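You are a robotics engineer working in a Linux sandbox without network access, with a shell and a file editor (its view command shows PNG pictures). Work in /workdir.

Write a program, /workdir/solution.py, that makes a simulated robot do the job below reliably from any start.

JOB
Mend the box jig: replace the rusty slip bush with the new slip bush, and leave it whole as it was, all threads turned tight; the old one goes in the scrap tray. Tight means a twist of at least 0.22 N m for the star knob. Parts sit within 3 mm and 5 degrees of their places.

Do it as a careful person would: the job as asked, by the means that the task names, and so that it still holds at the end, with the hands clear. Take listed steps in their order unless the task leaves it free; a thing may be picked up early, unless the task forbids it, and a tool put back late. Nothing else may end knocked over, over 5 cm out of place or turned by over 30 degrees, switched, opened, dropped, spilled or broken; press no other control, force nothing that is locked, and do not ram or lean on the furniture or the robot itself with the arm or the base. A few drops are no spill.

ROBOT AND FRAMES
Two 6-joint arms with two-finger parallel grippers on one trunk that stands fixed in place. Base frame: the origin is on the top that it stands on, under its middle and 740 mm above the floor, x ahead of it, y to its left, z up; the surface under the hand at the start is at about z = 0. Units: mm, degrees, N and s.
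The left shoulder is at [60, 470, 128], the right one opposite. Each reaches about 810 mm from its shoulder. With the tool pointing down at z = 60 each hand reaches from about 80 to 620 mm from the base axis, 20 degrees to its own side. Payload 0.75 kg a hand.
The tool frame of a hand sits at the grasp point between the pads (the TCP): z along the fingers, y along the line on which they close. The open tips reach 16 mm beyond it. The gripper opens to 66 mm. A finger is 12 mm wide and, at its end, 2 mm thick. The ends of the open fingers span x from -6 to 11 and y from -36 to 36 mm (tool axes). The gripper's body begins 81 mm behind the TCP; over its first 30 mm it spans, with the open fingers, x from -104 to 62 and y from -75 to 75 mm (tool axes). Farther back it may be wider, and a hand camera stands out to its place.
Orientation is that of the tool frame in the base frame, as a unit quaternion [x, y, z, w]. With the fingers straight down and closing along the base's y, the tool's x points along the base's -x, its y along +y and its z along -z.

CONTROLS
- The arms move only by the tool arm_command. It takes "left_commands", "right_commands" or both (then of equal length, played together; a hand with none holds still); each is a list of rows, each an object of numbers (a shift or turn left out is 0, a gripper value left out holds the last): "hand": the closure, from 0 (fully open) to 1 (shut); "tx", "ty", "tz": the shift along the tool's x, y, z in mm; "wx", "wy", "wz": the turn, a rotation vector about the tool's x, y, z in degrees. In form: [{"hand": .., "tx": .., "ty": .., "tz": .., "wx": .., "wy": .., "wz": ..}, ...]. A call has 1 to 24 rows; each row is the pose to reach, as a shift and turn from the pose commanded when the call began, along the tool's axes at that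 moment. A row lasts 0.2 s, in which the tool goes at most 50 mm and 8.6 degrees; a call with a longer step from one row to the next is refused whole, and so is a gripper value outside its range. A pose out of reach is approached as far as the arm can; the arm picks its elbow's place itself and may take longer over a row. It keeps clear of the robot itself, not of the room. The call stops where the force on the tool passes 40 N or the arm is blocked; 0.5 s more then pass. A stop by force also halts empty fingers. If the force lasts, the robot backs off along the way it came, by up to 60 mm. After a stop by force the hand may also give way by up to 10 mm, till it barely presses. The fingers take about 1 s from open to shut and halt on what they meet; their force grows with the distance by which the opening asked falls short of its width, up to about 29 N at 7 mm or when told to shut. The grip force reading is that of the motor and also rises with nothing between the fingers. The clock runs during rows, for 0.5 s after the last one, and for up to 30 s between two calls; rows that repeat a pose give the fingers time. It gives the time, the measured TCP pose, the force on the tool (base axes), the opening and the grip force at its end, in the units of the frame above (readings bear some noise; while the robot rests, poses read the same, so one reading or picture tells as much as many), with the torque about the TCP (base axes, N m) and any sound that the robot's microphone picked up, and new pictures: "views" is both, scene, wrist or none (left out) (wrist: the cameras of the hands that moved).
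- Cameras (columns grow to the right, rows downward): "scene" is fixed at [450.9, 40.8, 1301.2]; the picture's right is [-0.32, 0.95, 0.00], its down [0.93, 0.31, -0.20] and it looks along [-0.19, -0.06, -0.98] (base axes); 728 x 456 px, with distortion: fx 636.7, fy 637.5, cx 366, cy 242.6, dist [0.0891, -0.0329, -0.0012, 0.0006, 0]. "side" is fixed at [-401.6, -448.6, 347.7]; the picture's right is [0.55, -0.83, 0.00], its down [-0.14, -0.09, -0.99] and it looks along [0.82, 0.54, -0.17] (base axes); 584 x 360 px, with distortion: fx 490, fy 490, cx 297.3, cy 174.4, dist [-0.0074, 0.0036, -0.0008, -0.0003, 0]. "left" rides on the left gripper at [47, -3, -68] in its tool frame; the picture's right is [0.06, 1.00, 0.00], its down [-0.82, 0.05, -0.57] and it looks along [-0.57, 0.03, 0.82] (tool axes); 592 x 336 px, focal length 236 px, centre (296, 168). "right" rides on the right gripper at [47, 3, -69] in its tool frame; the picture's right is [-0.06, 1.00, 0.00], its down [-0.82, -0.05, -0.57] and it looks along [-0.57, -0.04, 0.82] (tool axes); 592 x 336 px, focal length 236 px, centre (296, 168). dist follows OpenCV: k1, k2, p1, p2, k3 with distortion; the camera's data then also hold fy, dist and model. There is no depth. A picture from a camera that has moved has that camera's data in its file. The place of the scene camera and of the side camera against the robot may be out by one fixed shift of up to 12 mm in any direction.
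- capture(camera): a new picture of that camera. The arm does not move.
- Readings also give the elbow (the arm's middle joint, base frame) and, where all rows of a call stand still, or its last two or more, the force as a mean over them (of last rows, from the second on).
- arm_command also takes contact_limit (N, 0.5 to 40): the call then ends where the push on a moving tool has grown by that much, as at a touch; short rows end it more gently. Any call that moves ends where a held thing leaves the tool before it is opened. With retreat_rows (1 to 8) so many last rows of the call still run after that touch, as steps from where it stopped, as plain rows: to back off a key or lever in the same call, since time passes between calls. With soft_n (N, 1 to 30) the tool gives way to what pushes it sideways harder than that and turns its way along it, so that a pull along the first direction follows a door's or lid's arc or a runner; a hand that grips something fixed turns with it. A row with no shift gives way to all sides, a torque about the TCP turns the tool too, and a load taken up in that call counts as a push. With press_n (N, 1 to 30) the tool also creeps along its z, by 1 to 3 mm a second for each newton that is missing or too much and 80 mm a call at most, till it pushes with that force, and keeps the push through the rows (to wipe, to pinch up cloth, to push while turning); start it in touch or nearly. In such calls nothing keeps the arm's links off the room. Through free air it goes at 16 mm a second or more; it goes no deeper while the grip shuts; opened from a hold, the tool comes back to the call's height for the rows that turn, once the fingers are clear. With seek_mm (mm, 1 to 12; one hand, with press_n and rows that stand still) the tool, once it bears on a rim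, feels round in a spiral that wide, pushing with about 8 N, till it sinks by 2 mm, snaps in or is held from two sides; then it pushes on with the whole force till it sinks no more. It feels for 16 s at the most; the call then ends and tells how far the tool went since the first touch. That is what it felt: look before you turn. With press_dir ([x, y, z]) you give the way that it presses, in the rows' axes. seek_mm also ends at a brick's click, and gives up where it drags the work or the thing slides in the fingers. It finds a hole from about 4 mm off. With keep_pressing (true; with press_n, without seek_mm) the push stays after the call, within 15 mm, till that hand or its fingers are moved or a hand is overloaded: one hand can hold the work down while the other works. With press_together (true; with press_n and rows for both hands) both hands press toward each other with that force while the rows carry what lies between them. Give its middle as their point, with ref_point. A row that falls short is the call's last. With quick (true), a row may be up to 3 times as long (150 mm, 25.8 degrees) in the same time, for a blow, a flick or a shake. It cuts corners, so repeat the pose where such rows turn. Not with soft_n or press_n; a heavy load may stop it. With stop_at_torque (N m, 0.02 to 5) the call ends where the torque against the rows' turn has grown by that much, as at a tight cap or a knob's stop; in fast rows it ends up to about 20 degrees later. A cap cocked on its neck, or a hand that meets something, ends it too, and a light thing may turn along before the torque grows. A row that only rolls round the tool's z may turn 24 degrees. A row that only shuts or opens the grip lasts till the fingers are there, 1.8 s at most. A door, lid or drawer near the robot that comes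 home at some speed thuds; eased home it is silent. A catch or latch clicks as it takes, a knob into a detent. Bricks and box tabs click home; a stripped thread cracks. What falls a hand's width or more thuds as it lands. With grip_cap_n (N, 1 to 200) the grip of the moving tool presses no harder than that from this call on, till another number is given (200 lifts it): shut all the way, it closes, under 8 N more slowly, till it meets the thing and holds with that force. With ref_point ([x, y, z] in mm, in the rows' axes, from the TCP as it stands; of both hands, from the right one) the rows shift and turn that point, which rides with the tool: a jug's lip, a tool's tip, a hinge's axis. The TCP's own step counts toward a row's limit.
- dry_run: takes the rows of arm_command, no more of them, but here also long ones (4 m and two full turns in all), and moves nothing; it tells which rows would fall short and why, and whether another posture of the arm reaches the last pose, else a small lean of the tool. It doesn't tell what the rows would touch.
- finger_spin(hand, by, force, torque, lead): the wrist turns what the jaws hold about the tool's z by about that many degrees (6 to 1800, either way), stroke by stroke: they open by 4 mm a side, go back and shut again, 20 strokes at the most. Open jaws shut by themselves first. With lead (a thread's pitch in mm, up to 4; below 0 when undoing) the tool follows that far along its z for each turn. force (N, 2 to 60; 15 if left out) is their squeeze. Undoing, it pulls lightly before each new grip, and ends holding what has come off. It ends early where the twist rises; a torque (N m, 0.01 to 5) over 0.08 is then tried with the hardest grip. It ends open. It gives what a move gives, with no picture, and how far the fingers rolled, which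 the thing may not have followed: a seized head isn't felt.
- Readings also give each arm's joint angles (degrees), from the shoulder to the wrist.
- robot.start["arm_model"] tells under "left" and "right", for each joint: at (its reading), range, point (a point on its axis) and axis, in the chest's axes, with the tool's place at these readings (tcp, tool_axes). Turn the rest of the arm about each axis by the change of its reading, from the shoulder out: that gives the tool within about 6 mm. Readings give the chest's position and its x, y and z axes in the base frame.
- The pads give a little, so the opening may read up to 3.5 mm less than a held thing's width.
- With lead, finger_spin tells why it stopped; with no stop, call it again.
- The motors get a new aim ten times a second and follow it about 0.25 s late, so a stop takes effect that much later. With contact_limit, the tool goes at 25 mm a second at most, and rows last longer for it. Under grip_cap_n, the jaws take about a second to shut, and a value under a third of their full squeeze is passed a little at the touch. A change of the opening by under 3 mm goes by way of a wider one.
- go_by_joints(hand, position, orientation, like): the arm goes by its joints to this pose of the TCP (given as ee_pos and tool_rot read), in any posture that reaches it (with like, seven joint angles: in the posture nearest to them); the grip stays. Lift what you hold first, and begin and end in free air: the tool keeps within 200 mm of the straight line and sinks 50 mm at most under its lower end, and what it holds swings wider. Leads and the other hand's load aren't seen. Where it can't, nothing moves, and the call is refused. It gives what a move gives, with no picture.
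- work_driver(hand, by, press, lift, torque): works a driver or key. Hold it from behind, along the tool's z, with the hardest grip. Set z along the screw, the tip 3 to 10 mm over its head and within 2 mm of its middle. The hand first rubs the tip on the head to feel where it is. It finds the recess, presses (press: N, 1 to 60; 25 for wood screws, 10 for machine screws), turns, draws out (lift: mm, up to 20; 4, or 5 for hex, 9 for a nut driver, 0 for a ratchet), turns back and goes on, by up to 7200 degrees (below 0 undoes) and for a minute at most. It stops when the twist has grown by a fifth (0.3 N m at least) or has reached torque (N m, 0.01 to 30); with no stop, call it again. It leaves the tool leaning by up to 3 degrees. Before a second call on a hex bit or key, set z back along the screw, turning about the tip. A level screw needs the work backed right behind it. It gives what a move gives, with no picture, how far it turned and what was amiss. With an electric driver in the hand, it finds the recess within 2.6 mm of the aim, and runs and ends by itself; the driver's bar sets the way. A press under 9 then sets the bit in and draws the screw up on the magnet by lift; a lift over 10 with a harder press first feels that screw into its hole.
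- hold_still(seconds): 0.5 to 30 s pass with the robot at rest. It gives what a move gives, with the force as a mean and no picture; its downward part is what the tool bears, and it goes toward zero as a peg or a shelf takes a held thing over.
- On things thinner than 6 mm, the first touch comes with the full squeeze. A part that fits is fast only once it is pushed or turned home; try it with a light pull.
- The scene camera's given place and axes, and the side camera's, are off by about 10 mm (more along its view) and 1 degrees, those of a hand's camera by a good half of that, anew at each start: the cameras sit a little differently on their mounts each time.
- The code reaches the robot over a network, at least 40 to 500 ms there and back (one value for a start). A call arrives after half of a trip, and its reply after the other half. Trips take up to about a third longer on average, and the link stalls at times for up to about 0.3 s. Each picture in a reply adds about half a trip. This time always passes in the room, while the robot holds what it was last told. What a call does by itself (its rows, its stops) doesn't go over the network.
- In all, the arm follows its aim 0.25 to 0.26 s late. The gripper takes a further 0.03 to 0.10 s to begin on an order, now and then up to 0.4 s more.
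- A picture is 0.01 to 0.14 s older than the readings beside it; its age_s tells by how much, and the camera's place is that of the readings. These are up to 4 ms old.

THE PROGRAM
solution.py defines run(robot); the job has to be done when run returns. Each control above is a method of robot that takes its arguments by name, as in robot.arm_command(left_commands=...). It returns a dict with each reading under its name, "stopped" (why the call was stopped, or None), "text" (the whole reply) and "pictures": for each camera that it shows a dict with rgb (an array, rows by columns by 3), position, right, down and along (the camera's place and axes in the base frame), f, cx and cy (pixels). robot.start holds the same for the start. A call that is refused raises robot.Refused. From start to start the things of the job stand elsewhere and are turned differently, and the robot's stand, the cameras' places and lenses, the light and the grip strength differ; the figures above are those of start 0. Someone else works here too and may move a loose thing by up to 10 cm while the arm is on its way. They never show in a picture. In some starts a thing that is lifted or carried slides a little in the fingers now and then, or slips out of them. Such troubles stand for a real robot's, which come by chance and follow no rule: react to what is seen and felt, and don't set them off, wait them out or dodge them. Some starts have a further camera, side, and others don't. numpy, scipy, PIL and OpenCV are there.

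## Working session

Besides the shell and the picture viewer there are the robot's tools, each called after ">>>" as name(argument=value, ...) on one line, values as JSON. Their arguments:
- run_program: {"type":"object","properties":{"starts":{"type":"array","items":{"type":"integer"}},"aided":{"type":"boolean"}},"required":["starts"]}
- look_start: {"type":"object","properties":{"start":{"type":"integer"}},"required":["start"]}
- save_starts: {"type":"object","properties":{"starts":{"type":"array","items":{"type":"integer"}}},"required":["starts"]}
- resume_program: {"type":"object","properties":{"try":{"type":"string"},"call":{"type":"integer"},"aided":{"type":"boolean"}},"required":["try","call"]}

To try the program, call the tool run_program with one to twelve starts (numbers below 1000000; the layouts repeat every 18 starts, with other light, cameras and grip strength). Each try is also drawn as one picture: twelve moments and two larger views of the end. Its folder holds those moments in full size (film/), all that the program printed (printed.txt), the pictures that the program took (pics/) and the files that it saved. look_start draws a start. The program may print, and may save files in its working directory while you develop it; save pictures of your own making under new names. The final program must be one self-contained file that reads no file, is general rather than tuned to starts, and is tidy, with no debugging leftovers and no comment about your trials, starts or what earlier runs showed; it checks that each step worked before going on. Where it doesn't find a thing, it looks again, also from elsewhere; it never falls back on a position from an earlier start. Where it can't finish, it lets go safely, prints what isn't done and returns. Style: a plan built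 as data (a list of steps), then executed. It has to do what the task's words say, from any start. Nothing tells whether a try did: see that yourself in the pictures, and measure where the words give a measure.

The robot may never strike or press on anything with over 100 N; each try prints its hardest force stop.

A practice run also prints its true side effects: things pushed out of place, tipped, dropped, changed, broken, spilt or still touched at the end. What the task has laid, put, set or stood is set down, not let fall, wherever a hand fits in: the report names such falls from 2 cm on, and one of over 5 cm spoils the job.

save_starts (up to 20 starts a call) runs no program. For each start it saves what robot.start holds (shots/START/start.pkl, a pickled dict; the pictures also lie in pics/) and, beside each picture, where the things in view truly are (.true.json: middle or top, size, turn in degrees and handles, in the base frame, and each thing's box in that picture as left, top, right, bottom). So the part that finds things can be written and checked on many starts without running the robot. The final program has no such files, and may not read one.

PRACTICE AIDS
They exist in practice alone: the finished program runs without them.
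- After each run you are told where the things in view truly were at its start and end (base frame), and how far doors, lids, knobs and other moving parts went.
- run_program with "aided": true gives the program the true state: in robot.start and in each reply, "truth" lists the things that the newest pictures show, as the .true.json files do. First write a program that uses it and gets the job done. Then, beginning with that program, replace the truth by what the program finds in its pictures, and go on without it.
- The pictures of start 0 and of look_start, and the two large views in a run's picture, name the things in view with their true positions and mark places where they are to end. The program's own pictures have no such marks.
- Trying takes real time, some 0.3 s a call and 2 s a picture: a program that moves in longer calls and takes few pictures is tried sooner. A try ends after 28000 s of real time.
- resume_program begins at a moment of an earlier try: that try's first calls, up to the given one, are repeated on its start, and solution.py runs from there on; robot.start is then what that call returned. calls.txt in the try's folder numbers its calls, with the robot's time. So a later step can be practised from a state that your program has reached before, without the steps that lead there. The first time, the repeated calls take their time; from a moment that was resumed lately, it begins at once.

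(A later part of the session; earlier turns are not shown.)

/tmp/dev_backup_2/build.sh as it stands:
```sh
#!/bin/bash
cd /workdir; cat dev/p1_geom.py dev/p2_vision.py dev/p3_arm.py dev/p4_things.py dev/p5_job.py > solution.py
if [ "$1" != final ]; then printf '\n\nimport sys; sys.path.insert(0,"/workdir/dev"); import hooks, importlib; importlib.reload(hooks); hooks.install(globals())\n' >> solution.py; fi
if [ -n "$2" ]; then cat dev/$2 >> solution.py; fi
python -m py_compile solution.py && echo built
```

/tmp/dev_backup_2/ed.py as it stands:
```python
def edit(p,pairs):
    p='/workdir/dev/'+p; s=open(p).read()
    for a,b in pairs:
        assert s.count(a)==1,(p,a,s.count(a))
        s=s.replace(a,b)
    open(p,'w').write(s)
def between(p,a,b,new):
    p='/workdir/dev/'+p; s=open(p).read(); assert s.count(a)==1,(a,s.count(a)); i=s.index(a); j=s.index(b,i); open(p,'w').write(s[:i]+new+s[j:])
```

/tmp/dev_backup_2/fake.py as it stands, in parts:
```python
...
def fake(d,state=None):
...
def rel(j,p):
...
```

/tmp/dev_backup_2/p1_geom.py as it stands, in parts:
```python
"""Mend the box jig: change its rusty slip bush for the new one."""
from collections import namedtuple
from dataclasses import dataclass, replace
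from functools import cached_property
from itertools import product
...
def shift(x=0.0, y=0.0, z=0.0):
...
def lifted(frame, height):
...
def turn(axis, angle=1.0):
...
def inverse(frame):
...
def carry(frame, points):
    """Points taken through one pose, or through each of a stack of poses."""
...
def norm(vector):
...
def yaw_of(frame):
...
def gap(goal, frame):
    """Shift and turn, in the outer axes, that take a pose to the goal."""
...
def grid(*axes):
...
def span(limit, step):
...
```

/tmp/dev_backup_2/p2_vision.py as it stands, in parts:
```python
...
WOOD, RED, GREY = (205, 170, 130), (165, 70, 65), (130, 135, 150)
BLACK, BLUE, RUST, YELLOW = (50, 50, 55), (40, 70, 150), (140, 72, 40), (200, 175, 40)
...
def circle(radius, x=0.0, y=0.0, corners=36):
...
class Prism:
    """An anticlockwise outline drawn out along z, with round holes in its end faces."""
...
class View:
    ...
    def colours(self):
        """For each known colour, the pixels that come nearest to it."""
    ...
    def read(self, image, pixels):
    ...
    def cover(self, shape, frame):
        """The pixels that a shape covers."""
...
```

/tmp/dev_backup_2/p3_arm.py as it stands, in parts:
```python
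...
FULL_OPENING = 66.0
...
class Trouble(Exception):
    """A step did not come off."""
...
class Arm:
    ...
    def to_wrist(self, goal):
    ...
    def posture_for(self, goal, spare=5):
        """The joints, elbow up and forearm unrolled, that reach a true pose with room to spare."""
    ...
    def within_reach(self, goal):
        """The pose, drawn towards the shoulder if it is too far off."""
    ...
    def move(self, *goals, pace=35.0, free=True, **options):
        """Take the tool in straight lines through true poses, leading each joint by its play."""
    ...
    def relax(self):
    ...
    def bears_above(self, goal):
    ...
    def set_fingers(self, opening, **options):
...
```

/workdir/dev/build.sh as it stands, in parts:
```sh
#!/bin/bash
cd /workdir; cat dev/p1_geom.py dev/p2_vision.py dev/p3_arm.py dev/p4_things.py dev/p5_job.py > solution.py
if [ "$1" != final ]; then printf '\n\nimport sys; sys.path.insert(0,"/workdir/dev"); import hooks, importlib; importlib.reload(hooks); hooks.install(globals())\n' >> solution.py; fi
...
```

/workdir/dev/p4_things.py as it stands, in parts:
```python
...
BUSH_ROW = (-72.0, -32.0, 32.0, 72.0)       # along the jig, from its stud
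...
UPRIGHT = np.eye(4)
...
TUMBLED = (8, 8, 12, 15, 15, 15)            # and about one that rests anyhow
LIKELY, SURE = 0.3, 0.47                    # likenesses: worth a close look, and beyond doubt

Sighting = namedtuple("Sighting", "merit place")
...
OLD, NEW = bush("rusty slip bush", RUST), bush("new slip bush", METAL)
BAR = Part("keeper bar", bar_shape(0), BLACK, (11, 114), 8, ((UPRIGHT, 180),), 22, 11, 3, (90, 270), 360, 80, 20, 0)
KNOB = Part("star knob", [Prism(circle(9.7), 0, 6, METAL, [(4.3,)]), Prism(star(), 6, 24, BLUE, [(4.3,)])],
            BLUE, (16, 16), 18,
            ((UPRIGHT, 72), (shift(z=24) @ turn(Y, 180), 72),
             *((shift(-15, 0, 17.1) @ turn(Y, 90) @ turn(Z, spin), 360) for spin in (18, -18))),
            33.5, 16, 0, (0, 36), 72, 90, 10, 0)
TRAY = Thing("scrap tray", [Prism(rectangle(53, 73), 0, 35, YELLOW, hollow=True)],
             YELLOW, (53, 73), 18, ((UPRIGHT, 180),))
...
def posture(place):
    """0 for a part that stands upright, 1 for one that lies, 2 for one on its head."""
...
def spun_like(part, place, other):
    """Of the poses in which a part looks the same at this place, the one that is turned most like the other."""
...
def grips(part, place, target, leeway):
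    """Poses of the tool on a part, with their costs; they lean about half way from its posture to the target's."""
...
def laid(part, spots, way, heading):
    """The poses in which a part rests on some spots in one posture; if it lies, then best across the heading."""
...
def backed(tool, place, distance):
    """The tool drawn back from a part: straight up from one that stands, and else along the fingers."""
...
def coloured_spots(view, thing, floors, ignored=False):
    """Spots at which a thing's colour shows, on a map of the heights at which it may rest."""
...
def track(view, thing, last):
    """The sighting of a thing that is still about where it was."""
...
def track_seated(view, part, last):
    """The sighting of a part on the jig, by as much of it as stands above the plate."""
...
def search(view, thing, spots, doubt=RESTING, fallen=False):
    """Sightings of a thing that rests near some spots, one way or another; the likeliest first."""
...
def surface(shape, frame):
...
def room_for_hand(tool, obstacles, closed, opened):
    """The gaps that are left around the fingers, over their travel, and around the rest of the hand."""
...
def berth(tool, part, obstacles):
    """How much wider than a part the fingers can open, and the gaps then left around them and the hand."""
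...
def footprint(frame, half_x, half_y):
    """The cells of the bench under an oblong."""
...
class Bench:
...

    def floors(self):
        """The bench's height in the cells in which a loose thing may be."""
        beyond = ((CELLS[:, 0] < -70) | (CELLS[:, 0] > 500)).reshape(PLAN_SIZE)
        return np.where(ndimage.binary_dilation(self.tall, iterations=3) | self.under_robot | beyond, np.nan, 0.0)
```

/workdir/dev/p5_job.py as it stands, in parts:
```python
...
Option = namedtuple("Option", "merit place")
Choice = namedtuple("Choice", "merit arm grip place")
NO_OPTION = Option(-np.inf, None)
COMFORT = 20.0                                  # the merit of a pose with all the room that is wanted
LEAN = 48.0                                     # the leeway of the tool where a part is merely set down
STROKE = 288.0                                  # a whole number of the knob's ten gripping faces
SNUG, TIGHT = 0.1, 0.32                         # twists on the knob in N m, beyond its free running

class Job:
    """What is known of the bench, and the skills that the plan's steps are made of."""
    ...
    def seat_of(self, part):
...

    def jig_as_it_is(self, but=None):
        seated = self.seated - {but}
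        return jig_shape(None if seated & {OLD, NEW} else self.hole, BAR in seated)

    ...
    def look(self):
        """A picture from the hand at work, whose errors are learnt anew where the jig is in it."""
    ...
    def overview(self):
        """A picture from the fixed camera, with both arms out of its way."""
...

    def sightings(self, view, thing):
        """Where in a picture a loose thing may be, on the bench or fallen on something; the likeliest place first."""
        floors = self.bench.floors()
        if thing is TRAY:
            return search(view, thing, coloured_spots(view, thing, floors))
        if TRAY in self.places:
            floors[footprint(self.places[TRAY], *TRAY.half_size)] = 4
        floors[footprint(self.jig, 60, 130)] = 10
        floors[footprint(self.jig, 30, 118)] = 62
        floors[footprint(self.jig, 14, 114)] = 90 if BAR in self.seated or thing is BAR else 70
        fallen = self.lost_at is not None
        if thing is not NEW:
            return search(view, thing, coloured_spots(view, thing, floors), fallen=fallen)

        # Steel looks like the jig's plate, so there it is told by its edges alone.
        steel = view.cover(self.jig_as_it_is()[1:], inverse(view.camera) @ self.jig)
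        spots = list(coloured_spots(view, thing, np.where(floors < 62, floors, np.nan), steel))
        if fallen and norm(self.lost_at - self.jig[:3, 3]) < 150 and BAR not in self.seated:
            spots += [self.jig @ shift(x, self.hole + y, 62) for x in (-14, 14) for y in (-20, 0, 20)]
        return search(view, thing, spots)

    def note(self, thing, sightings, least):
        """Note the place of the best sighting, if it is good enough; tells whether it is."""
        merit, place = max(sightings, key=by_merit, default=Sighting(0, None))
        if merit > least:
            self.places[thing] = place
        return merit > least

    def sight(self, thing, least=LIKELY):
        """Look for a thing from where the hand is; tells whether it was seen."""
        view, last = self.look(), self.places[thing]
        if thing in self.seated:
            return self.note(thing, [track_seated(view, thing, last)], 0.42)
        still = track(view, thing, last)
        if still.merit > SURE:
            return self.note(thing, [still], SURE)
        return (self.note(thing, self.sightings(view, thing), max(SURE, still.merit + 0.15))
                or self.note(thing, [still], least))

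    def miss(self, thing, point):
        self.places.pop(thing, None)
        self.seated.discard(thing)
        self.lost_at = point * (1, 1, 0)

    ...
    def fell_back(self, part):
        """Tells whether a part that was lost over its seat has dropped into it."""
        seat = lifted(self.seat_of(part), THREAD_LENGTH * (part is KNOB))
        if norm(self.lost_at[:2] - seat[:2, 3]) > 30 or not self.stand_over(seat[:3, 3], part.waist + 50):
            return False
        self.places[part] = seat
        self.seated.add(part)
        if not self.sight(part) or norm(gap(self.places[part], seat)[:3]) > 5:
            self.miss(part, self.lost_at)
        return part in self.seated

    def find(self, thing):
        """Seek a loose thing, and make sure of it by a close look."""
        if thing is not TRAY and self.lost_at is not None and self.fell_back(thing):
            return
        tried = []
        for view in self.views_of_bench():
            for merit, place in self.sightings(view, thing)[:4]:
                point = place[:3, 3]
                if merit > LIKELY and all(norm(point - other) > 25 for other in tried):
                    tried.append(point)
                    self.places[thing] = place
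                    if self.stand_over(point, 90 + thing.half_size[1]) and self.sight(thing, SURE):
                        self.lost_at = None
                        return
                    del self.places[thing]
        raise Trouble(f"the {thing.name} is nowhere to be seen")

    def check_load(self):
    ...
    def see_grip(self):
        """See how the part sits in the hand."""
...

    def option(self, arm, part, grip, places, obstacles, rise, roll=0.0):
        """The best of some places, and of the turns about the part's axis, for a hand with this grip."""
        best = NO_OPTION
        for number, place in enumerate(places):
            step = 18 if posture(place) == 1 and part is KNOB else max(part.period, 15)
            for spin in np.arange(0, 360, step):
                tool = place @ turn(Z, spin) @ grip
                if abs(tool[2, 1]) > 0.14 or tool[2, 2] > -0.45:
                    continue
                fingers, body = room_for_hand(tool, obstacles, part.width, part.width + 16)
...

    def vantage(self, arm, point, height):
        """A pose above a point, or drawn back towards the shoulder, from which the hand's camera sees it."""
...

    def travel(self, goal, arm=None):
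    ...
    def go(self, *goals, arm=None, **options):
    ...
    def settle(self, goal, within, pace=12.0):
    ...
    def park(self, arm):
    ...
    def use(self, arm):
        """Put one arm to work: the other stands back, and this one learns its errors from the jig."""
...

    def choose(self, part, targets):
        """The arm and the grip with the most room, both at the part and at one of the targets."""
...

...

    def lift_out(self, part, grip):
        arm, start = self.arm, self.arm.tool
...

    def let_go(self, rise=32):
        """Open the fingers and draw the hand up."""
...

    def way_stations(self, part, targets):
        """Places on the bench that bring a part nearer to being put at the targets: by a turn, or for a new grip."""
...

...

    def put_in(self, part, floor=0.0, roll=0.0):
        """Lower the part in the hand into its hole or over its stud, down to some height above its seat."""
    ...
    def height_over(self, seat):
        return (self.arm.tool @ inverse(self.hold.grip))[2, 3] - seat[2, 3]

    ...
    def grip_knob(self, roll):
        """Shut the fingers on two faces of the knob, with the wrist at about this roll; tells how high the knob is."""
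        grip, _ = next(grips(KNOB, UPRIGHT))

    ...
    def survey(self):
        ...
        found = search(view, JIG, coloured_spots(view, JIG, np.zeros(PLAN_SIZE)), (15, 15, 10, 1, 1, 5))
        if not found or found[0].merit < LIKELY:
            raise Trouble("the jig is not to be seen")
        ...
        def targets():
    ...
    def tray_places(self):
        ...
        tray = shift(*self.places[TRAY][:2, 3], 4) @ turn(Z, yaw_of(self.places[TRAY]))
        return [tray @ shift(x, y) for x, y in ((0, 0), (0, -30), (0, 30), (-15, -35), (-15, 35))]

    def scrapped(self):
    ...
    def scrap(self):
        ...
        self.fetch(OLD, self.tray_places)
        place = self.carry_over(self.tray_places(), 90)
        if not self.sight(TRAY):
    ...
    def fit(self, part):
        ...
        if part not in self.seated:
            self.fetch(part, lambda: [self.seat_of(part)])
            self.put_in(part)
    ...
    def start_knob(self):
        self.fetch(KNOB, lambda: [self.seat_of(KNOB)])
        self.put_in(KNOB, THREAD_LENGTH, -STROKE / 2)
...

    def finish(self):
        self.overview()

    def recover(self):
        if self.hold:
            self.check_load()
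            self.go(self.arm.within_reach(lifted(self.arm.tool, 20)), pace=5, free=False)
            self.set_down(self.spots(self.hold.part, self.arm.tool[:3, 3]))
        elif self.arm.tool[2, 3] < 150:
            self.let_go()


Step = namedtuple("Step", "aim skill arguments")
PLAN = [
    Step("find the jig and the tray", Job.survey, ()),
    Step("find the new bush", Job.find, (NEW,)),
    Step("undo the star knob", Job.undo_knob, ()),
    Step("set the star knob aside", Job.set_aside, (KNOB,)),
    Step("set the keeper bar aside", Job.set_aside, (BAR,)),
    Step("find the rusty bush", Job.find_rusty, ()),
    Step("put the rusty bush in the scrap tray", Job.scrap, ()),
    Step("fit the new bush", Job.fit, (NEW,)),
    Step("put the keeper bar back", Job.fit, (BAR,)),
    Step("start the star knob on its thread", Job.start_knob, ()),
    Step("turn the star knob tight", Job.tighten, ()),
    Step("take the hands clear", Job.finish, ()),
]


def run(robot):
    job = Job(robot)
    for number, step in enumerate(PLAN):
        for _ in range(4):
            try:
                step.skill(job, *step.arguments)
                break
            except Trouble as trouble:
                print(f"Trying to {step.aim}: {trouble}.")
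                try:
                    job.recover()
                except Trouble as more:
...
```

```bash
cd /workdir/dev; python - <<'E'
from ed import *
between('p5_job.py','    def sightings(self, view, thing):','    def miss(self, thing, point):','''    def sightings(self, view, thing):
        """Where in a picture a loose thing may be, on the bench or fallen on something; the likeliest place first."""
        floors = self.bench.floors()
        if thing is TRAY:
            return search(view, thing, coloured_spots(view, thing, floors))
        if TRAY in self.places:
            floors[footprint(self.places[TRAY], *TRAY.half_size)] = 4
        floors[footprint(self.jig, 60, 130)] = 10
        floors[footprint(self.jig, 30, 118)] = 62
        for y in BUSH_ROW:
            floors[footprint(self.jig @ shift(0, y), 10, 10)] = 62 if y == self.hole else 80
        if BAR in self.seated or thing is BAR:
            floors[footprint(self.jig, 14, 114)] = 90
        fallen = self.lost_at is not None
        if thing is not NEW:
            return search(view, thing, coloured_spots(view, thing, floors), fallen=fallen)

        # Steel looks like the jig's plate, so there it is told by its edges alone.
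        steel = view.cover(self.jig_as_it_is()[1:], inverse(view.camera) @ self.jig)
        spots = list(coloured_spots(view, thing, np.where(floors < 62, floors, np.nan), steel))
        if fallen and norm(self.lost_at - self.jig[:3, 3]) < 150 and BAR not in self.seated:
            spots += [self.jig @ shift(x, self.hole + y, 62) for x in (-14, 14) for y in (-20, 0, 20)]
        return search(view, thing, spots)

    def note(self, thing, sightings, least):
        """Note the place of the best sighting, if it is good enough; tells whether it is."""
        merit, place = max(sightings, key=by_merit, default=Sighting(0, None))
        if merit > least:
            self.places[thing] = place
        return merit > least

    def sight(self, thing, benefit=DOUBT):
        """Look for a thing from where the hand is, with some benefit of the doubt; tells whether it was seen."""
        view, last = self.look(), self.places[thing]
        if thing in self.seated:
            return self.note(thing, [track_seated(view, thing, last)], 0.42)
        still = track(view, thing, last)
        if still.merit < SURE and self.note(thing, self.sightings(view, thing), max(thing.sure, still.merit + 0.1)):
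            return True
        return self.note(thing, [still], thing.sure - benefit)

''')
edit('p4_things.py',[('LIKELY, SURE = 0.3, 0.47                    # likenesses: worth a close look, and beyond doubt',
 'SURE, DOUBT = 0.47, 0.17                    # the likeness that proves a thing, and how much less is worth a look')])
edit('p5_job.py',[
("if norm(self.lost_at[:2] - seat[:2, 3]) > 30 or not","if norm(self.lost_at[:2] - seat[:2, 3]) > 70 or not"),
("if merit > LIKELY and all(","if merit > thing.sure - DOUBT and all("),
("and self.sight(thing, SURE):","and self.sight(thing, benefit=0):"),
("found[0].merit < LIKELY:","found[0].merit < SURE - DOUBT:"),
])
between('p5_job.py','    def option(self, arm, part, grip, places, obstacles, rise, roll=0.0):','    def vantage(self, arm, point, height):','''    def option(self, arm, part, grip, places, obstacles, roll=0.0):
        """The best of some places, and of the turns about the part's axis, for a hand with this grip."""
        best, tips = NO_OPTION, carry(grip, grid((-1, 9), span(1, 1) * (part.width / 2 + 8), [16]))
        for number, place in enumerate(places):
            floor = surface(part.shape, place)[:, 2].min()
            for spun in (place @ turn(Z, spin) for spin in np.arange(0, 360, max(part.period, 15))):
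                tool = spun @ grip
                cost = 0.3 * number + 25 * max(0, abs(tool[2, 1]) - 0.1)
                if tool[2, 2] > -0.45 or abs(tool[2, 1]) > 0.5 or carry(spun, tips)[:, 2].min() < floor - 1.5:
                    continue
                raised_tool = lifted(tool, part.entry + 12)
                stretch = norm(arm.to_wrist(raised_tool))
                cost += 0.15 * max(0, stretch - 555)
                if stretch > 595 or COMFORT - cost <= best.merit:
                    continue
                play, fingers, body = berth(tool, part, obstacles)
                merit = min(fingers, 8) + 0.5 * min(body, 24) - 0.5 * (16 - play) - cost
                if min(fingers, body) < 0.5 or merit <= best.merit:
                    continue
                joints = arm.posture_for(tool)
                if joints is not None and arm.posture_for(raised_tool) is not None:
                    merit -= 0.004 * abs(joints[5] - roll) + 0.1 * max(0, abs(joints[5] - roll) - 125, 35 - joints[4])
                    best = max(best, Option(merit, spun), key=by_merit)
            if best.merit > COMFORT - 1 - 0.3 * number:
                break
        return best

''')
between('p5_job.py','    def choose(self, part, targets):','    def lift_out(self, part, grip):','''    def choose(self, part, targets, leeway):
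        """The arm and the grip with the most room, both at the part and at one of the targets."""
        obstacles, place, best = self.obstacles(but=part), self.places[part], Choice(-np.inf, None, None, None)
        leeway = min(leeway, part.leeway) if part in self.seated else leeway
        for arm in sorted(self.arms, key=lambda arm: arm is not self.arm) if targets else ():
            for grip, cost in grips(part, place, targets[0], leeway):
                cost += 3 * (arm is not self.arm)
                if best.merit >= 2 * COMFORT - 1 - cost:
                    continue
                here = self.option(arm, part, grip, [place], obstacles)
                if here.merit + COMFORT - cost > best.merit:
                    there = self.option(arm, part, grip, targets, obstacles)
                    best = max(best, Choice(here.merit + there.merit - cost, arm, grip, here.place), key=by_merit)
        return best if best.arm else None

    def pick(self, part, grip, place):
        """Close in on a part, looking again on the way; tells whether it was there to be taken."""
        arm, loose = self.arm, part not in self.seated
        play, _, _ = berth(place @ grip, part, self.obstacles(but=part))
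        arm.set_fingers(FULL_OPENING if loose else part.width + play)
        self.travel(arm.within_reach(backed(place @ grip, place, 65 if loose else part.entry + 12)))
        for distance, within in ((24, 2.0), (0, 1.0)) if loose else ((0, 1.0),):
            if not self.sight(part):
                self.miss(part, place[:3, 3])
                return False
            seen = spun_like(part, self.places[part], place)
            if norm(gap(seen, place)[:3]) > 14 or norm(gap(seen, place)[3:]) > 20:
                return False
            place = seen
            if arm.opening > part.width + play + 2:
                arm.set_fingers(part.width + play)
            self.settle(backed(place @ grip, place, distance), within)
        arm.set_fingers(0)
        if abs(arm.opening - part.width) > 4:
            self.let_go()
            return False
        self.lift_out(part, inverse(place) @ arm.tool)
        return True

''')
between('p5_job.py','    def way_stations(self, part, targets):','    def put_in(self, part, floor=0.0, roll=0.0):','''    def resting_places(self, part, way, towards):
        """Places on the bench, near a point, at which a part can rest in one posture."""
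        heading = np.degrees(np.arctan2(*(towards - self.arm.shoulder)[1::-1]))
        return laid(part, self.spots(part, towards), way, heading)

    def fetch(self, part, targets, leeway=LEAN):
        """Get a part into a hand that can take it to one of its targets, if need be by way of the bench."""
        for _ in range(8):
            if part not in self.places:
                self.find(part)
            place, stations = self.places[part], []
            way = posture(place)
            choice = self.choose(part, targets(), leeway) if way == posture(targets()[0]) else None
            for next_way in dict.fromkeys((max(way - 1, 0), way)):
                if choice is None:
                    stations = self.resting_places(part, next_way, (place if way else targets()[0])[:3, 3])
                    choice = self.choose(part, stations, LEAN)
            if choice is None:
                if part not in self.seated:
                    self.miss(part, place[:3, 3])
                raise Trouble(f"no hand can get at the {part.name}")
            self.use(choice.arm)
            if self.pick(part, choice.grip, choice.place):
                if not stations:
                    return
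                self.set_down(stations)
        raise Trouble(f"the {part.name} could not be taken up")

    def carry_over(self, targets, height, roll=None):
        """Bring the part in the hand over the best of the targets, and tell which that is."""
        arm, part, grip = self.hold
        place = self.option(arm, part, grip, targets, self.obstacles(), arm.joints[5] if roll is None else roll).place
        if place is None:
            raise Trouble(f"the {part.name} sits too badly in the hand to be placed")
        self.travel(arm.within_reach(lifted(place @ grip, height)))
        self.see_grip()
        return place

    def lower(self, place):
        """Lower the part in the hand until it rests; tells whether that is at its place."""
        for height, pace in ((8, 10), (-3, 2.5), (-7, 2.5), (-11, 2.5), (-15, 2.5), (-19, 2.5)):
            goal = lifted(place @ self.hold.grip, height)
            went = self.arm.move(goal, pace=pace, free=height > 0)
            self.check_load()
            if not went or height < 0 and self.arm.bears_above(lifted(goal, -1)):
                break
        return self.height_over(place) < 10 and went

    def set_down(self, targets):
        place, part = self.carry_over(targets, 35), self.hold.part
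        if not self.lower(place):
            self.bench.block(place)
            raise Trouble(f"something is in the way of the {part.name}")
        self.places[part] = place
        self.arm.relax()
        self.let_go(45)
        if not self.sight(part):
            self.miss(part, place[:3, 3])
            self.find(part)

''')
edit('p4_things.py',[('''    def floors(self):
''','''    def block(self, place):
        """Note that something stands at a place that was taken for bare."""
        self.standing = np.r_[self.standing, surface([Prism(circle(15), 0, 35, GREY)], shift(*place[:2, 3]))]

    def floors(self):
''')])
edit('p5_job.py',[
("grip, _ = next(grips(KNOB, UPRIGHT))","grip, _ = next(grips(KNOB, UPRIGHT, UPRIGHT, 0))"),
('''        return [tray @ shift(x, y) for x, y in ((0, 0), (0, -30), (0, 30), (-15, -35), (-15, 35))]
''','''        spots = [tray @ shift(x, y) for x, y in ((0, 0), (0, -30), (0, 30), (-15, -35), (-15, 35))]
        return laid(OLD, spots, posture(self.place_of(OLD)), yaw_of(tray))
'''),
('''    def jig_as_it_is(self, but=None):''','''    def place_of(self, part):
        return self.arm.tool @ inverse(self.hold.grip) if self.hold and self.hold.part is part else self.places[part]

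    def jig_as_it_is(self, but=None):'''),
("        return (self.arm.tool @ inverse(self.hold.grip))[2, 3] - seat[2, 3]","        return self.place_of(self.hold.part)[2, 3] - seat[2, 3]"),
("self.fetch(part, lambda: [self.seat_of(part)])","self.fetch(part, lambda: [self.seat_of(part)], part.leeway)"),
("self.fetch(KNOB, lambda: [self.seat_of(KNOB)])","self.fetch(KNOB, lambda: [self.seat_of(KNOB)], KNOB.leeway)"),
("place = self.carry_over(self.tray_places(), 90)","place = self.carry_over(self.tray_places(), 60)"),
])
E
sed -n '/def set_aside/,$p' p5_job.py | head -40
```

```text
    def set_aside(self, part):
        def targets():
            return self.spots(part, self.jig[:3, 3] - 60 * X + 100 * unit(self.arm.shoulder - self.jig[:3, 3]))

        if not self.hold:
            self.fetch(part, targets)
        self.set_down(targets())

    def find_rusty(self):
        for height in (150, 190, 120):
            if not self.stand_over(self.jig[:3, 3] - 10 * X, height):
                continue
            view = self.look()
            tops = [view.project(carry(inverse(view.camera) @ self.jig, raised(circle(8.5, 0, y), 80))) for y in BUSH_ROW]
            rust = [(view.read(view.colours[RUST], top) & view.contains(top)).mean() for top in tops]
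            if max(rust) > 0.5:
                self.hole = BUSH_ROW[np.argmax(rust)]
                self.places[OLD] = self.seat_of(OLD)
                return
        raise Trouble("no bush looks rusty")

    def tray_places(self):
        if TRAY not in self.places:
            self.find(TRAY)
        tray = shift(*self.places[TRAY][:2, 3], 4) @ turn(Z, yaw_of(self.places[TRAY]))
        spots = [tray @ shift(x, y) for x, y in ((0, 0), (0, -30), (0, 30), (-15, -35), (-15, 35))]
        return laid(OLD, spots, posture(self.place_of(OLD)), yaw_of(tray))

    def scrapped(self):
        if OLD not in self.places or TRAY not in self.places:
            return False
        middle = carry(inverse(self.places[TRAY]) @ self.places[OLD], 18 * Z)
        return (np.abs(middle[:2]) < TRAY.half_size).all() and middle[2] < 30

    def scrap(self):
        if OLD not in self.places:
            self.find(OLD)
        if self.scrapped():
            return
        self.fetch(OLD, self.tray_places)
```

```bash
cd /workdir/dev; python - <<'E'
from ed import *
s=open('p5_job.py').read()
i=s.index('    def finish(self):'); j=s.index('Step = namedtuple')
s=s[:i]+'''    def finish(self):
        """Take both hands clear, and see that the rusty bush is still in the tray."""
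        view = self.overview()
        tray = view.cover(TRAY.shape, inverse(view.camera) @ self.places.get(TRAY, self.jig)) > 0
        if (view.colours[RUST] & tray).sum() < 12:
            self.miss(OLD, self.tray_places()[0][:3, 3])
            self.scrap()
            self.overview()

    # When a step goes wrong

    def recover(self):
        """Get the hand at work free, with what it holds set down on the bench."""
        if self.hold:
            self.check_load()
            self.go(self.arm.within_reach(lifted(self.arm.tool, 20)), pace=5, free=False)
            place = self.place_of(self.hold.part)
            self.set_down(self.resting_places(self.hold.part, posture(place), place[:3, 3]))
        elif self.arm.tool[2, 3] < 150:
            self.let_go()

    def attempt(self, step):
        """Do a step, beginning it anew after a mishap; tells whether it is done."""
        for count in range(ATTEMPTS):
            try:
                if count:
                    self.recover()
                step.skill(self, *step.arguments)
                return True
            except Trouble as trouble:
                print(f"Trying to {step.aim}: {trouble}.")
        return False

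    def withdraw(self):
        """Put down what is in the hand, right below it if nowhere else, and take the hands clear."""
        with suppress(Trouble):
            self.recover()
        with suppress(Trouble):
            if self.hold:
                place = self.place_of(self.hold.part)
                self.lower(lifted(place, -surface(self.hold.part.shape, place)[:, 2].min()))
                self.let_go()
        for arm in self.arms:
            with suppress(Trouble):
                self.park(arm)


'''+s[j:]
i=s.index('def run(robot):')
s=s[:i]+'''def run(robot):
    job = Job(robot)
    for number, step in enumerate(PLAN):
        if not job.attempt(step):
            job.withdraw()
            print("Not done: " + "; ".join(step.aim for step in PLAN[number:]) + ".")
            return
    print("The jig is mended.")
'''
s=s.replace('''SNUG, TIGHT = 0.1, 0.32 ''','''ATTEMPTS = 6
SNUG, TIGHT = 0.1, 0.32 ''')
open('p5_job.py','w').write(s)
edit('p1_geom.py',[('from collections import namedtuple\n','from collections import namedtuple\nfrom contextlib import suppress\n')])
E
./build.sh dev xdrop.py
cat > t12.py <<'E'
# offline: which plan does fetch choose for parts at given true places?
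from fake import *
import time
def plan(j,part,place,targets,leeway=LEAN):
    j.places[part]=place; j.seated.discard(part); way=posture(place); t=time.process_time()
    ch=j.choose(part,targets(),leeway) if way==posture(targets()[0]) else None; how='direct'
    for nw in dict.fromkeys((max(way-1,0),way)):
        if ch is None:
            st=j.resting_places(part,nw,(place if way else targets()[0])[:3,3]); ch=j.choose(part,st,LEAN); how=f'station {nw}'
    return f"{how} {'NONE' if ch is None else f'{ch.merit:.1f} {ch.arm.side} '+rel(j,ch.place@ch.grip)} {time.process_time()-t:.1f}s"
def lying(j,part,c,yaw): return j.jig@shift(c[0],c[1],c[2])@turn(Z,yaw)@turn(Y,90)@shift(*-part.middle)@turn(Z,18*(part is KNOB))
if __name__=='__main__':
  for d,c in (('23',(-190,97,12)),('24',(-3,72,92)),('28',(-85,69,12)),('29',(-80,40,12)),('30',(-100,13,12)),('31',(86,-37,12))):
    j=fake('017_start'+d); j.seated={}.keys()|set(); print(d,j.jig[:2,3])
    for yaw in range(0,180,45): print('  ',yaw,plan(j,OLD,lying(j,OLD,c,yaw),j.tray_places))
  j=fake('017_start32'); T=lambda:j.spots(KNOB,j.jig[:3,3]-60*X)
  for yaw in range(0,360,45): print('  32',yaw,plan(j,KNOB,lying(j,KNOB,(-288,26,17),yaw),T))
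  j=fake('017_start33')
  for yaw in range(0,360,90): print('  33',yaw,plan(j,KNOB,j.jig@shift(-111,26,15)@turn(Z,yaw)@turn(Y,32)@shift(0,0,-12),T))
  j=fake('017_start34')
  for yaw in range(0,360,90): print('  34',yaw,plan(j,KNOB,j.jig@shift(1,-31,102)@turn(Z,yaw)@turn(Y,20)@shift(0,0,-12),T))
  j=fake('017_start35')
  for yaw in range(0,72,18): print('  35',yaw,plan(j,KNOB,j.jig@shift(-50,-27,10)@turn(Z,yaw),T))
  j=fake('017_start19')
  for yaw in range(0,72,36): print('  up',yaw,plan(j,KNOB,j.jig@shift(-120,-27,24)@turn(Z,yaw)@turn(Y,180),T))
  j=fake('017_start27'); T=lambda:j.spots(BAR,j.jig[:3,3]-60*X)
  print('  27',plan(j,BAR,j.jig@shift(-25,-26,62),T))
E
python t12.py
```

```text
built
23 [264.06 -66.37]
   0 direct 31.3 left v[-175.9   97.    19.2   -0.    12. ] 0.2s
   45 direct 30.8 left v[-180.   107.    19.2   45.    12. ] 0.2s
   90 direct 19.0 left v[-188.1  111.1   19.    93.1   19.1] 0.2s
   135 station 1 NONE 0.6s
24 [310.91  26.36]
   0 direct 31.8 left v[  9.5  72.  100.   -0.    0. ] 0.1s
   45 direct 32.4 left v[   1.6   76.6  100.  -135.     0. ] 0.2s
   90 direct 32.6 left v[ -3.   78.5 100.  -90.    0. ] 0.1s
   135 direct 26.3 left v[ -9.1  75.1  99.7 -45.   15. ] 0.1s
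28 [324.52 -24.95]
   0 direct 34.6 left v[-74.2  69.   20.4  -0.   12. ] 0.2s
   45 direct 21.8 left v[-78.6  75.4  20.5  45.   24. ] 0.3s
   90 station 1 NONE 0.6s
   135 direct 7.4 left v[-93.7  80.3  19.  138.1  19.1] 0.2s
29 [332.71 -74.07]
   0 direct 30.5 left v[-69.2  40.   20.4   0.   12. ] 0.2s
   45 station 1 NONE 0.7s
   90 direct 24.6 left v[-82.1  46.5  19.7 -90.   15. ] 0.2s
   135 station 1 NONE 0.7s
30 [ 321.01 -112.08]
   0 direct 22.7 right v[-91.   13.   20.5   0.   24. ] 0.3s
   45 station 1 NONE 0.6s
   90 station 1 NONE 0.6s
   135 station 1 NONE 0.6s
31 [242.52  -9.15]
   0 station 1 NONE 0.5s
   45 station 1 NONE 0.4s
   90 direct 23.0 left v[ 86.  -28.8  20.4 -90.   12. ] 0.2s
   135 direct 8.4 left v[ 77.2 -28.2  20.  135.    0. ] 0.2s
  32 0 station 0 14.6 left v[-278.3   26.    22.7 -180.    45. ] 1.3s
  32 45 station 0 25.9 left v[-281.2   32.8   22.7 -135.    45. ] 1.0s
  32 90 station 0 16.6 left v[-289.7   35.7   22.4 -107.2   47.7] 0.7s
  32 135 station 0 2.7 left v[-293.6   34.1   22.4  -27.8   47.7] 0.4s
  32 180 station 1 NONE 0.7s
  32 225 station 1 28.8 left v[-287.5   26.5   23.5   45.    36. ] 0.7s
  32 270 station 1 -1.5 left v[-289.7   27.9   22.1 -108.9   50.5] 0.8s
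  32 315 station 1 NONE 0.7s
  33 0 station 0 NONE 0.9s
  33 90 direct 3.4 left v[-111.    35.    29.4  130.6   32. ] 0.5s
  33 180 station 0 NONE 0.9s
  33 270 station 0 NONE 1.0s
  34 0 direct 33.3 right v[  6.8 -31.  118.   37.7  20. ] 0.5s
  34 90 direct 38.6 right v[  1.  -26.9 113.3  90.   20. ] 0.1s
  34 180 direct 30.9 right v[ -3.1 -31.  113.3  -0.   20. ] 0.7s
  34 270 direct 36.6 right v[  1.  -35.1 113.3  90.   20. ] 0.2s
  35 0 direct 35.8 right v[-51.7 -27.   33.8  -0.   12. ] 0.4s
  35 18 direct 32.5 right v[-53.1 -28.   33.3  18.   24. ] 0.5s
  35 36 direct 35.7 right v[-51.7 -27.   33.8  -0.   12. ] 0.4s
  35 54 direct 32.5 right v[-53.1 -26.   33.3 -18.   24. ] 0.5s
  up 0 station 2 31.4 left v[-120.  -27.   20.    0.    0.] 1.9s
  up 36 station 2 31.6 left v[-120.  -27.   20.   -0.    0.] 1.9s
  27 station 0 NONE 0.8s
```

```bash
cd /workdir/dev; cat > /tmp/d1.py <<'E'
import sys; sys.path.insert(0,'/workdir/dev')
from t12 import *
def why(j,part,place,target,leeway=48,arms=None):
    j.places[part]=place; obs=j.obstacles(but=part)
    for grip,cost in grips(part,place,target,leeway):
        tips=carry(grip,grid((-1,9),span(1,1)*(part.width/2+8),[16])); floor=surface(part.shape,place)[:,2].min()
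        for spin in np.arange(0,360,max(part.period,15)):
            sp=place@turn(Z,spin); tool=sp@grip
            if tool[2,2]>-0.45 or abs(tool[2,1])>0.5: continue
            tp=carry(sp,tips)[:,2].min()-floor
            if tp<-3: continue
            p,f,b=berth(tool,part,obs)
            near=obs[norm(obs-tool[:3,3])<200]; r=[room_for_hand(tool,o[None],part.width,part.width+p) for o in near[::5]]; r=np.array(r); k=r.min(1).argmin()
            print(rel(j,tool),f'tips {tp:.1f} f {f:.1f} b {b:.1f}',carry(inverse(j.jig),near[::5][k]).round(),[a.posture_for(tool) is not None for a in j.arms])
j=fake('017_start28'); j.seated=set(); print({t.name:rel(j,p) for t,p in j.places.items()})
pl=lying(j,OLD,(-85,69,12),90); why(j,OLD,pl,pl,24)
j=fake('017_start31'); j.seated=set(); print({t.name:rel(j,p) for t,p in j.places.items()})
pl=lying(j,OLD,(86,-37,12),0); why(j,OLD,pl,pl,24)
j=fake('017_start19'); pl=j.jig@shift(-120,-27,24)@turn(Y,180); j.places[KNOB]=pl
st=j.resting_places(KNOB,1,pl[:3,3]); print(len(st)); why(j,KNOB,pl,st[0],0); print(); 
for grip,c in grips(KNOB,pl,st[0],0): print([ (round(j.option(a,KNOB,grip,[pl],j.obstacles(but=KNOB)).merit,1),round(j.option(a,KNOB,grip,st,j.obstacles(but=KNOB)).merit,1)) for a in j.arms])
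E
python /tmp/d1.py
```

```text
{'scrap tray': '[-29.7 267.8   0.2   0.1   0.2]', 'new slip bush': '[-167.3 -186.1    1.2    6.5    0.1]', 'star knob': '[-117.3  -82.5    0.9  144.     0.4]', 'keeper bar': '[-141.8    3.8    0.3  -19.7    0.1]'}
v[-87.1  75.5  19.7 -90.   15. ] tips -0.9 f -4.5 b 26.3 [-104.   78.   10.] [False, True]
v[-85.   75.5  20.  -90.    0. ] tips 3.9 f -2.5 b 6.3 [-104.   78.   10.] [True, True]
v[-82.9  75.5  19.7 -90.   15. ] tips -0.9 f -6.9 b -17.3 [ -4.   1. 100.] [True, True]
v[-85.   81.5  20.   90.    0. ] tips 3.9 f -2.5 b 7.2 [-102.   83.   10.] [True, True]
v[-82.9  81.5  19.7  90.   15. ] tips -0.9 f -6.9 b -13.4 [  1. 107.  95.] [True, True]
v[-87.1  81.5  19.7  90.   15. ] tips -0.9 f -4.5 b 26.3 [-104.   78.   10.] [True, False]
v[-87.2  77.2  20.2 -93.1  19.1] tips -1.9 f -4.6 b 25.9 [-101.   86.   10.] [False, True]
v[-85.   77.2  20.4 -90.   12. ] tips 2.8 f -2.6 b 7.2 [-102.   83.   10.] [False, True]
v[-82.8  77.2  20.2 -86.9  19.1] tips -1.9 f -8.3 b -16.2 [ -3. 104.  95.] [False, True]
v[-85.   83.1  19.2  90.   12. ] tips 3.3 f -2.6 b 7.2 [-103.   80.   10.] [False, True]
v[-83.1  83.1  19.   93.1  19.1] tips -1.5 f -9.5 b -16.2 [ -2. 106.  95.] [False, True]
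v[-86.9  83.1  19.   86.9  19.1] tips -1.5 f -4.6 b 25.9 [-105.   75.   10.] [True, False]
v[-86.9  73.9  19.  -86.9  19.1] tips -1.5 f -4.3 b 20.5 [-106.   72.   10.] [False, True]
v[-85.   73.9  19.2 -90.   12. ] tips 3.3 f -2.7 b 6.3 [-103.   80.   10.] [True, True]
v[-83.1  73.9  19.  -93.1  19.1] tips -1.5 f -9.4 b -19.3 [ -4.  -1. 100.] [True, True]
v[-85.   79.8  20.4  90.   12. ] tips 2.8 f -2.3 b 6.3 [-102.   83.   10.] [True, True]
v[-82.8  79.8  20.2  86.9  19.1] tips -1.9 f -8.3 b -9.1 [-30.  56.  62.] [True, True]
v[-87.2  79.8  20.2  93.1  19.1] tips -1.9 f -4.3 b 23.0 [-106.   72.   10.] [True, False]
v[-87.2  79.   20.2 -96.6  28.1] tips -2.6 f -5.0 b 25.9 [-105.   75.   10.] [False, True]
v[-85.   79.   20.5 -90.   24. ] tips 2.2 f -2.9 b 7.2 [-101.   86.   10.] [False, True]
v[-82.8  79.   20.2 -83.4  28.1] tips -2.6 f -11.1 b -15.2 [ -2. 106.  95.] [False, True]
v[-85.   84.5  18.1  90.   24. ] tips 3.0 f -2.9 b 7.2 [-102.   83.   10.] [False, True]
v[-83.4  84.5  17.9  96.6  28.1] tips -1.8 f -11.1 b -15.2 [ -0. 104.  95.] [False, True]
v[-86.6  84.5  17.9  83.4  28.1] tips -1.8 f -5.0 b 12.5 [-105.   75.   10.] [False, False]
v[-86.6  72.5  17.9 -83.4  28.1] tips -1.8 f -4.1 b 3.3 [-105.   75.   10.] [False, True]
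v[-85.   72.5  18.1 -90.   24. ] tips 3.0 f -2.7 b -8.8 [-25. -44.  62.] [True, True]
v[-83.4  72.5  17.9 -96.6  28.1] tips -1.8 f -12.7 b -20.3 [ -4.  -1. 100.] [True, True]
v[-85.   78.   20.5  90.   24. ] tips 2.2 f -2.2 b 4.1 [-104.   78.   10.] [True, True]
v[-82.8  78.   20.2  83.4  28.1] tips -2.6 f -11.1 b -19.3 [ -3.  -3. 100.] [True, True]
v[-87.2  78.   20.2  96.6  28.1] tips -2.6 f -4.1 b 18.0 [-104.   78.   10.] [True, False]
{'scrap tray': '[-30.8 268.4   0.1  -0.3   0.2]', 'new slip bush': '[ 92.7 -70.    0.2  -2.4   0.1]', 'star knob': '[-109.9 -151.     2.1   71.9    0.3]', 'keeper bar': '[-146.9  -95.5    0.5  -20.     0.1]'}
v[ 92.5 -34.9  19.7 180.   15. ] tips -0.9 f -1.7 b -6.5 [  1.   4. 100.] [True, True]
v[ 92.5 -37.   20.  180.    0. ] tips 3.9 f -9.5 b 1.0 [ 96. -59.  35.] [True, True]
v[  92.5  -39.1   19.7 -180.    15. ] tips -0.9 f -10.9 b -9.3 [ 88. -67.  36.] [True, False]
v[ 98.5 -37.   20.   -0.    0. ] tips 3.9 f -9.4 b 2.0 [ 94. -58.  35.] [True, True]
v[ 98.5 -39.1  19.7   0.   15. ] tips -0.9 f -10.6 b 2.0 [104. -65.  35.] [True, False]
v[ 98.5 -34.9  19.7  -0.   15. ] tips -0.9 f -1.7 b -6.7 [198.  36.  95.] [True, True]
v[ 94.2 -34.8  20.2 176.9  19.1] tips -1.9 f -1.3 b 8.7 [ 94. -58.  35.] [True, True]
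v[ 94.2 -37.   20.4 180.   12. ] tips 2.8 f -9.1 b 16.1 [ 96. -60.  36.] [True, False]
v[  94.2  -39.2   20.2 -176.9   19.1] tips -1.9 f -11.0 b 12.4 [ 98. -68.  36.] [True, False]
v[100.1 -37.   19.2   0.   12. ] tips 3.3 f -8.2 b -20.2 [204.   0. 102.] [True, False]
v[100.1 -38.9  19.    3.1  19.1] tips -1.5 f -11.0 b -19.8 [204. -96.  90.] [True, False]
v[100.1 -35.1  19.   -3.1  19.1] tips -1.5 f -1.3 b -26.5 [198.  30.  94.] [True, True]
v[  90.9  -35.1   19.  -176.9   19.1] tips -1.5 f -1.8 b -24.6 [ -1.   4. 100.] [True, True]
v[  90.9  -37.    19.2 -180.    12. ] tips 3.3 f -9.5 b -17.7 [ -1.   4. 100.] [True, True]
v[ 90.9 -38.9  19.  176.9  19.1] tips -1.5 f -11.3 b -27.3 [  -1. -107.   95.] [True, False]
v[ 96.8 -37.   20.4   0.   12. ] tips 2.8 f -9.5 b -2.5 [ 92. -59.  36.] [True, True]
v[ 96.8 -39.2  20.2  -3.1  19.1] tips -1.9 f -10.9 b -6.3 [ 88. -66.  35.] [True, False]
v[ 96.8 -34.8  20.2   3.1  19.1] tips -1.9 f -1.8 b -6.4 [ 30. -20.  62.] [True, True]
v[ 96.  -34.8  20.2 173.4  28.1] tips -2.6 f -0.7 b -9.4 [186.  42.  74.] [True, True]
v[ 96.  -37.   20.5 180.   24. ] tips 2.2 f -7.8 b 0.3 [100. -60.  35.] [True, False]
v[  96.   -39.2   20.2 -173.4   28.1] tips -2.6 f -10.8 b 0.2 [103. -68.  36.] [True, False]
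v[101.5 -37.   18.1  -0.   24. ] tips 3.0 f -6.6 b -43.2 [210. -18. 113.] [True, False]
v[101.5 -38.6  17.9   6.6  28.1] tips -1.8 f -9.3 b -44.3 [210. -84. 107.] [True, False]
v[101.5 -35.4  17.9  -6.6  28.1] tips -1.8 f -0.7 b -50.0 [204.  12. 107.] [True, True]
v[  89.5  -35.4   17.9 -173.4   28.1] tips -1.8 f -4.8 b -38.0 [ -1.   4. 100.] [True, True]
v[  89.5  -37.    18.1 -180.    24. ] tips 3.0 f -9.0 b -31.8 [ -3.   3. 100.] [True, True]
v[ 89.5 -38.6  17.9 173.4  28.1] tips -1.8 f -11.3 b -34.1 [   2. -102.   95.] [True, False]
v[ 95.  -37.   20.5  -0.   24. ] tips 2.2 f -9.3 b -14.4 [ 30. -35.  62.] [True, True]
v[ 95.  -39.2  20.2  -6.6  28.1] tips -2.6 f -11.3 b -14.1 [ 25. -46.  62.] [True, False]
v[ 95.  -34.8  20.2   6.6  28.1] tips -2.6 f -1.7 b -16.5 [12. 33. 80.] [True, True]
40
v[-128.5  -27.    16.5   -0.    45. ] tips -1.2 f -5.2 b -64.4 [-216.  -37.  134.] [True, True]
v[-122.6  -18.9   16.5  -72.    45. ] tips -1.2 f 3.1 b 3.9 [-197.   11.   50.] [False, True]
v[-113.1  -22.    16.5 -144.    45. ] tips -1.2 f -7.2 b -30.1 [ -3.   3. 100.] [True, True]
v[-113.1  -32.    16.5  144.    45. ] tips -1.2 f -7.1 b -33.8 [-11. -67.  80.] [True, True]
v[-122.6  -35.1   16.5   72.    45. ] tips -1.2 f 14.2 b 9.4 [-187.  -17.    0.] [True, False]
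v[-111.5  -27.    16.5   -0.    45. ] tips 4.5 f -0.0 b -51.7 [  3.  -3. 100.] [True, True]
v[-117.4  -35.1   16.5  -72.    45. ] tips 4.5 f 1.7 b -16.9 [ -28. -118.   49.] [True, False]
v[-126.9  -32.    16.5 -144.    45. ] tips 4.5 f -17.3 b -26.7 [-218.  -38.  120.] [True, True]
v[-126.9  -22.    16.5  144.    45. ] tips 4.5 f -18.2 b -41.9 [-217.    3.  106.] [True, True]
v[-117.4  -18.9   16.5   72.    45. ] tips 4.5 f 1.5 b -30.8 [-30. 110.  62.] [False, True]
v[-126.9  -22.    16.5  -36.    45. ] tips -1.2 f -12.9 b -41.9 [-217.    3.  141.] [True, True]
v[-117.4  -18.9   16.5 -108.    45. ] tips -1.2 f 1.9 b -17.8 [-30.  65.  62.] [False, True]
v[-111.5  -27.    16.5 -180.    45. ] tips -1.2 f 4.4 b -44.8 [ -4.   1. 100.] [True, True]
v[-117.4  -35.1   16.5  108.    45. ] tips -1.2 f 1.9 b -16.9 [ -28. -118.   56.] [True, False]
v[-126.9  -32.    16.5   36.    45. ] tips -1.2 f -13.3 b -26.7 [-218.  -38.  182.] [True, True]
v[-113.1  -32.    16.5  -36.    45. ] tips 4.5 f -9.9 b -62.1 [  -3. -104.   88.] [True, True]
v[-122.6  -35.1   16.5 -108.    45. ] tips 4.5 f 14.2 b 0.2 [-187.  -17.    0.] [True, False]
v[-128.5  -27.    16.5 -180.    45. ] tips 4.5 f -11.7 b -64.5 [-258.  -25.   92.] [True, True]
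v[-122.6  -18.9   16.5  108.    45. ] tips 4.5 f 3.1 b -7.3 [-171.  101.   11.] [False, True]
v[-113.1  -22.    16.5   36.    45. ] tips 4.5 f -9.8 b -56.3 [ 5. 43. 80.] [True, True]

[(np.float64(10.1), -inf), (np.float64(2.5), -inf)]
[(-inf, np.float64(3.5)), (-inf, -inf)]
[(-inf, -inf), (-inf, -inf)]
[(-inf, np.float64(4.9)), (-inf, np.float64(-7.4))]
```

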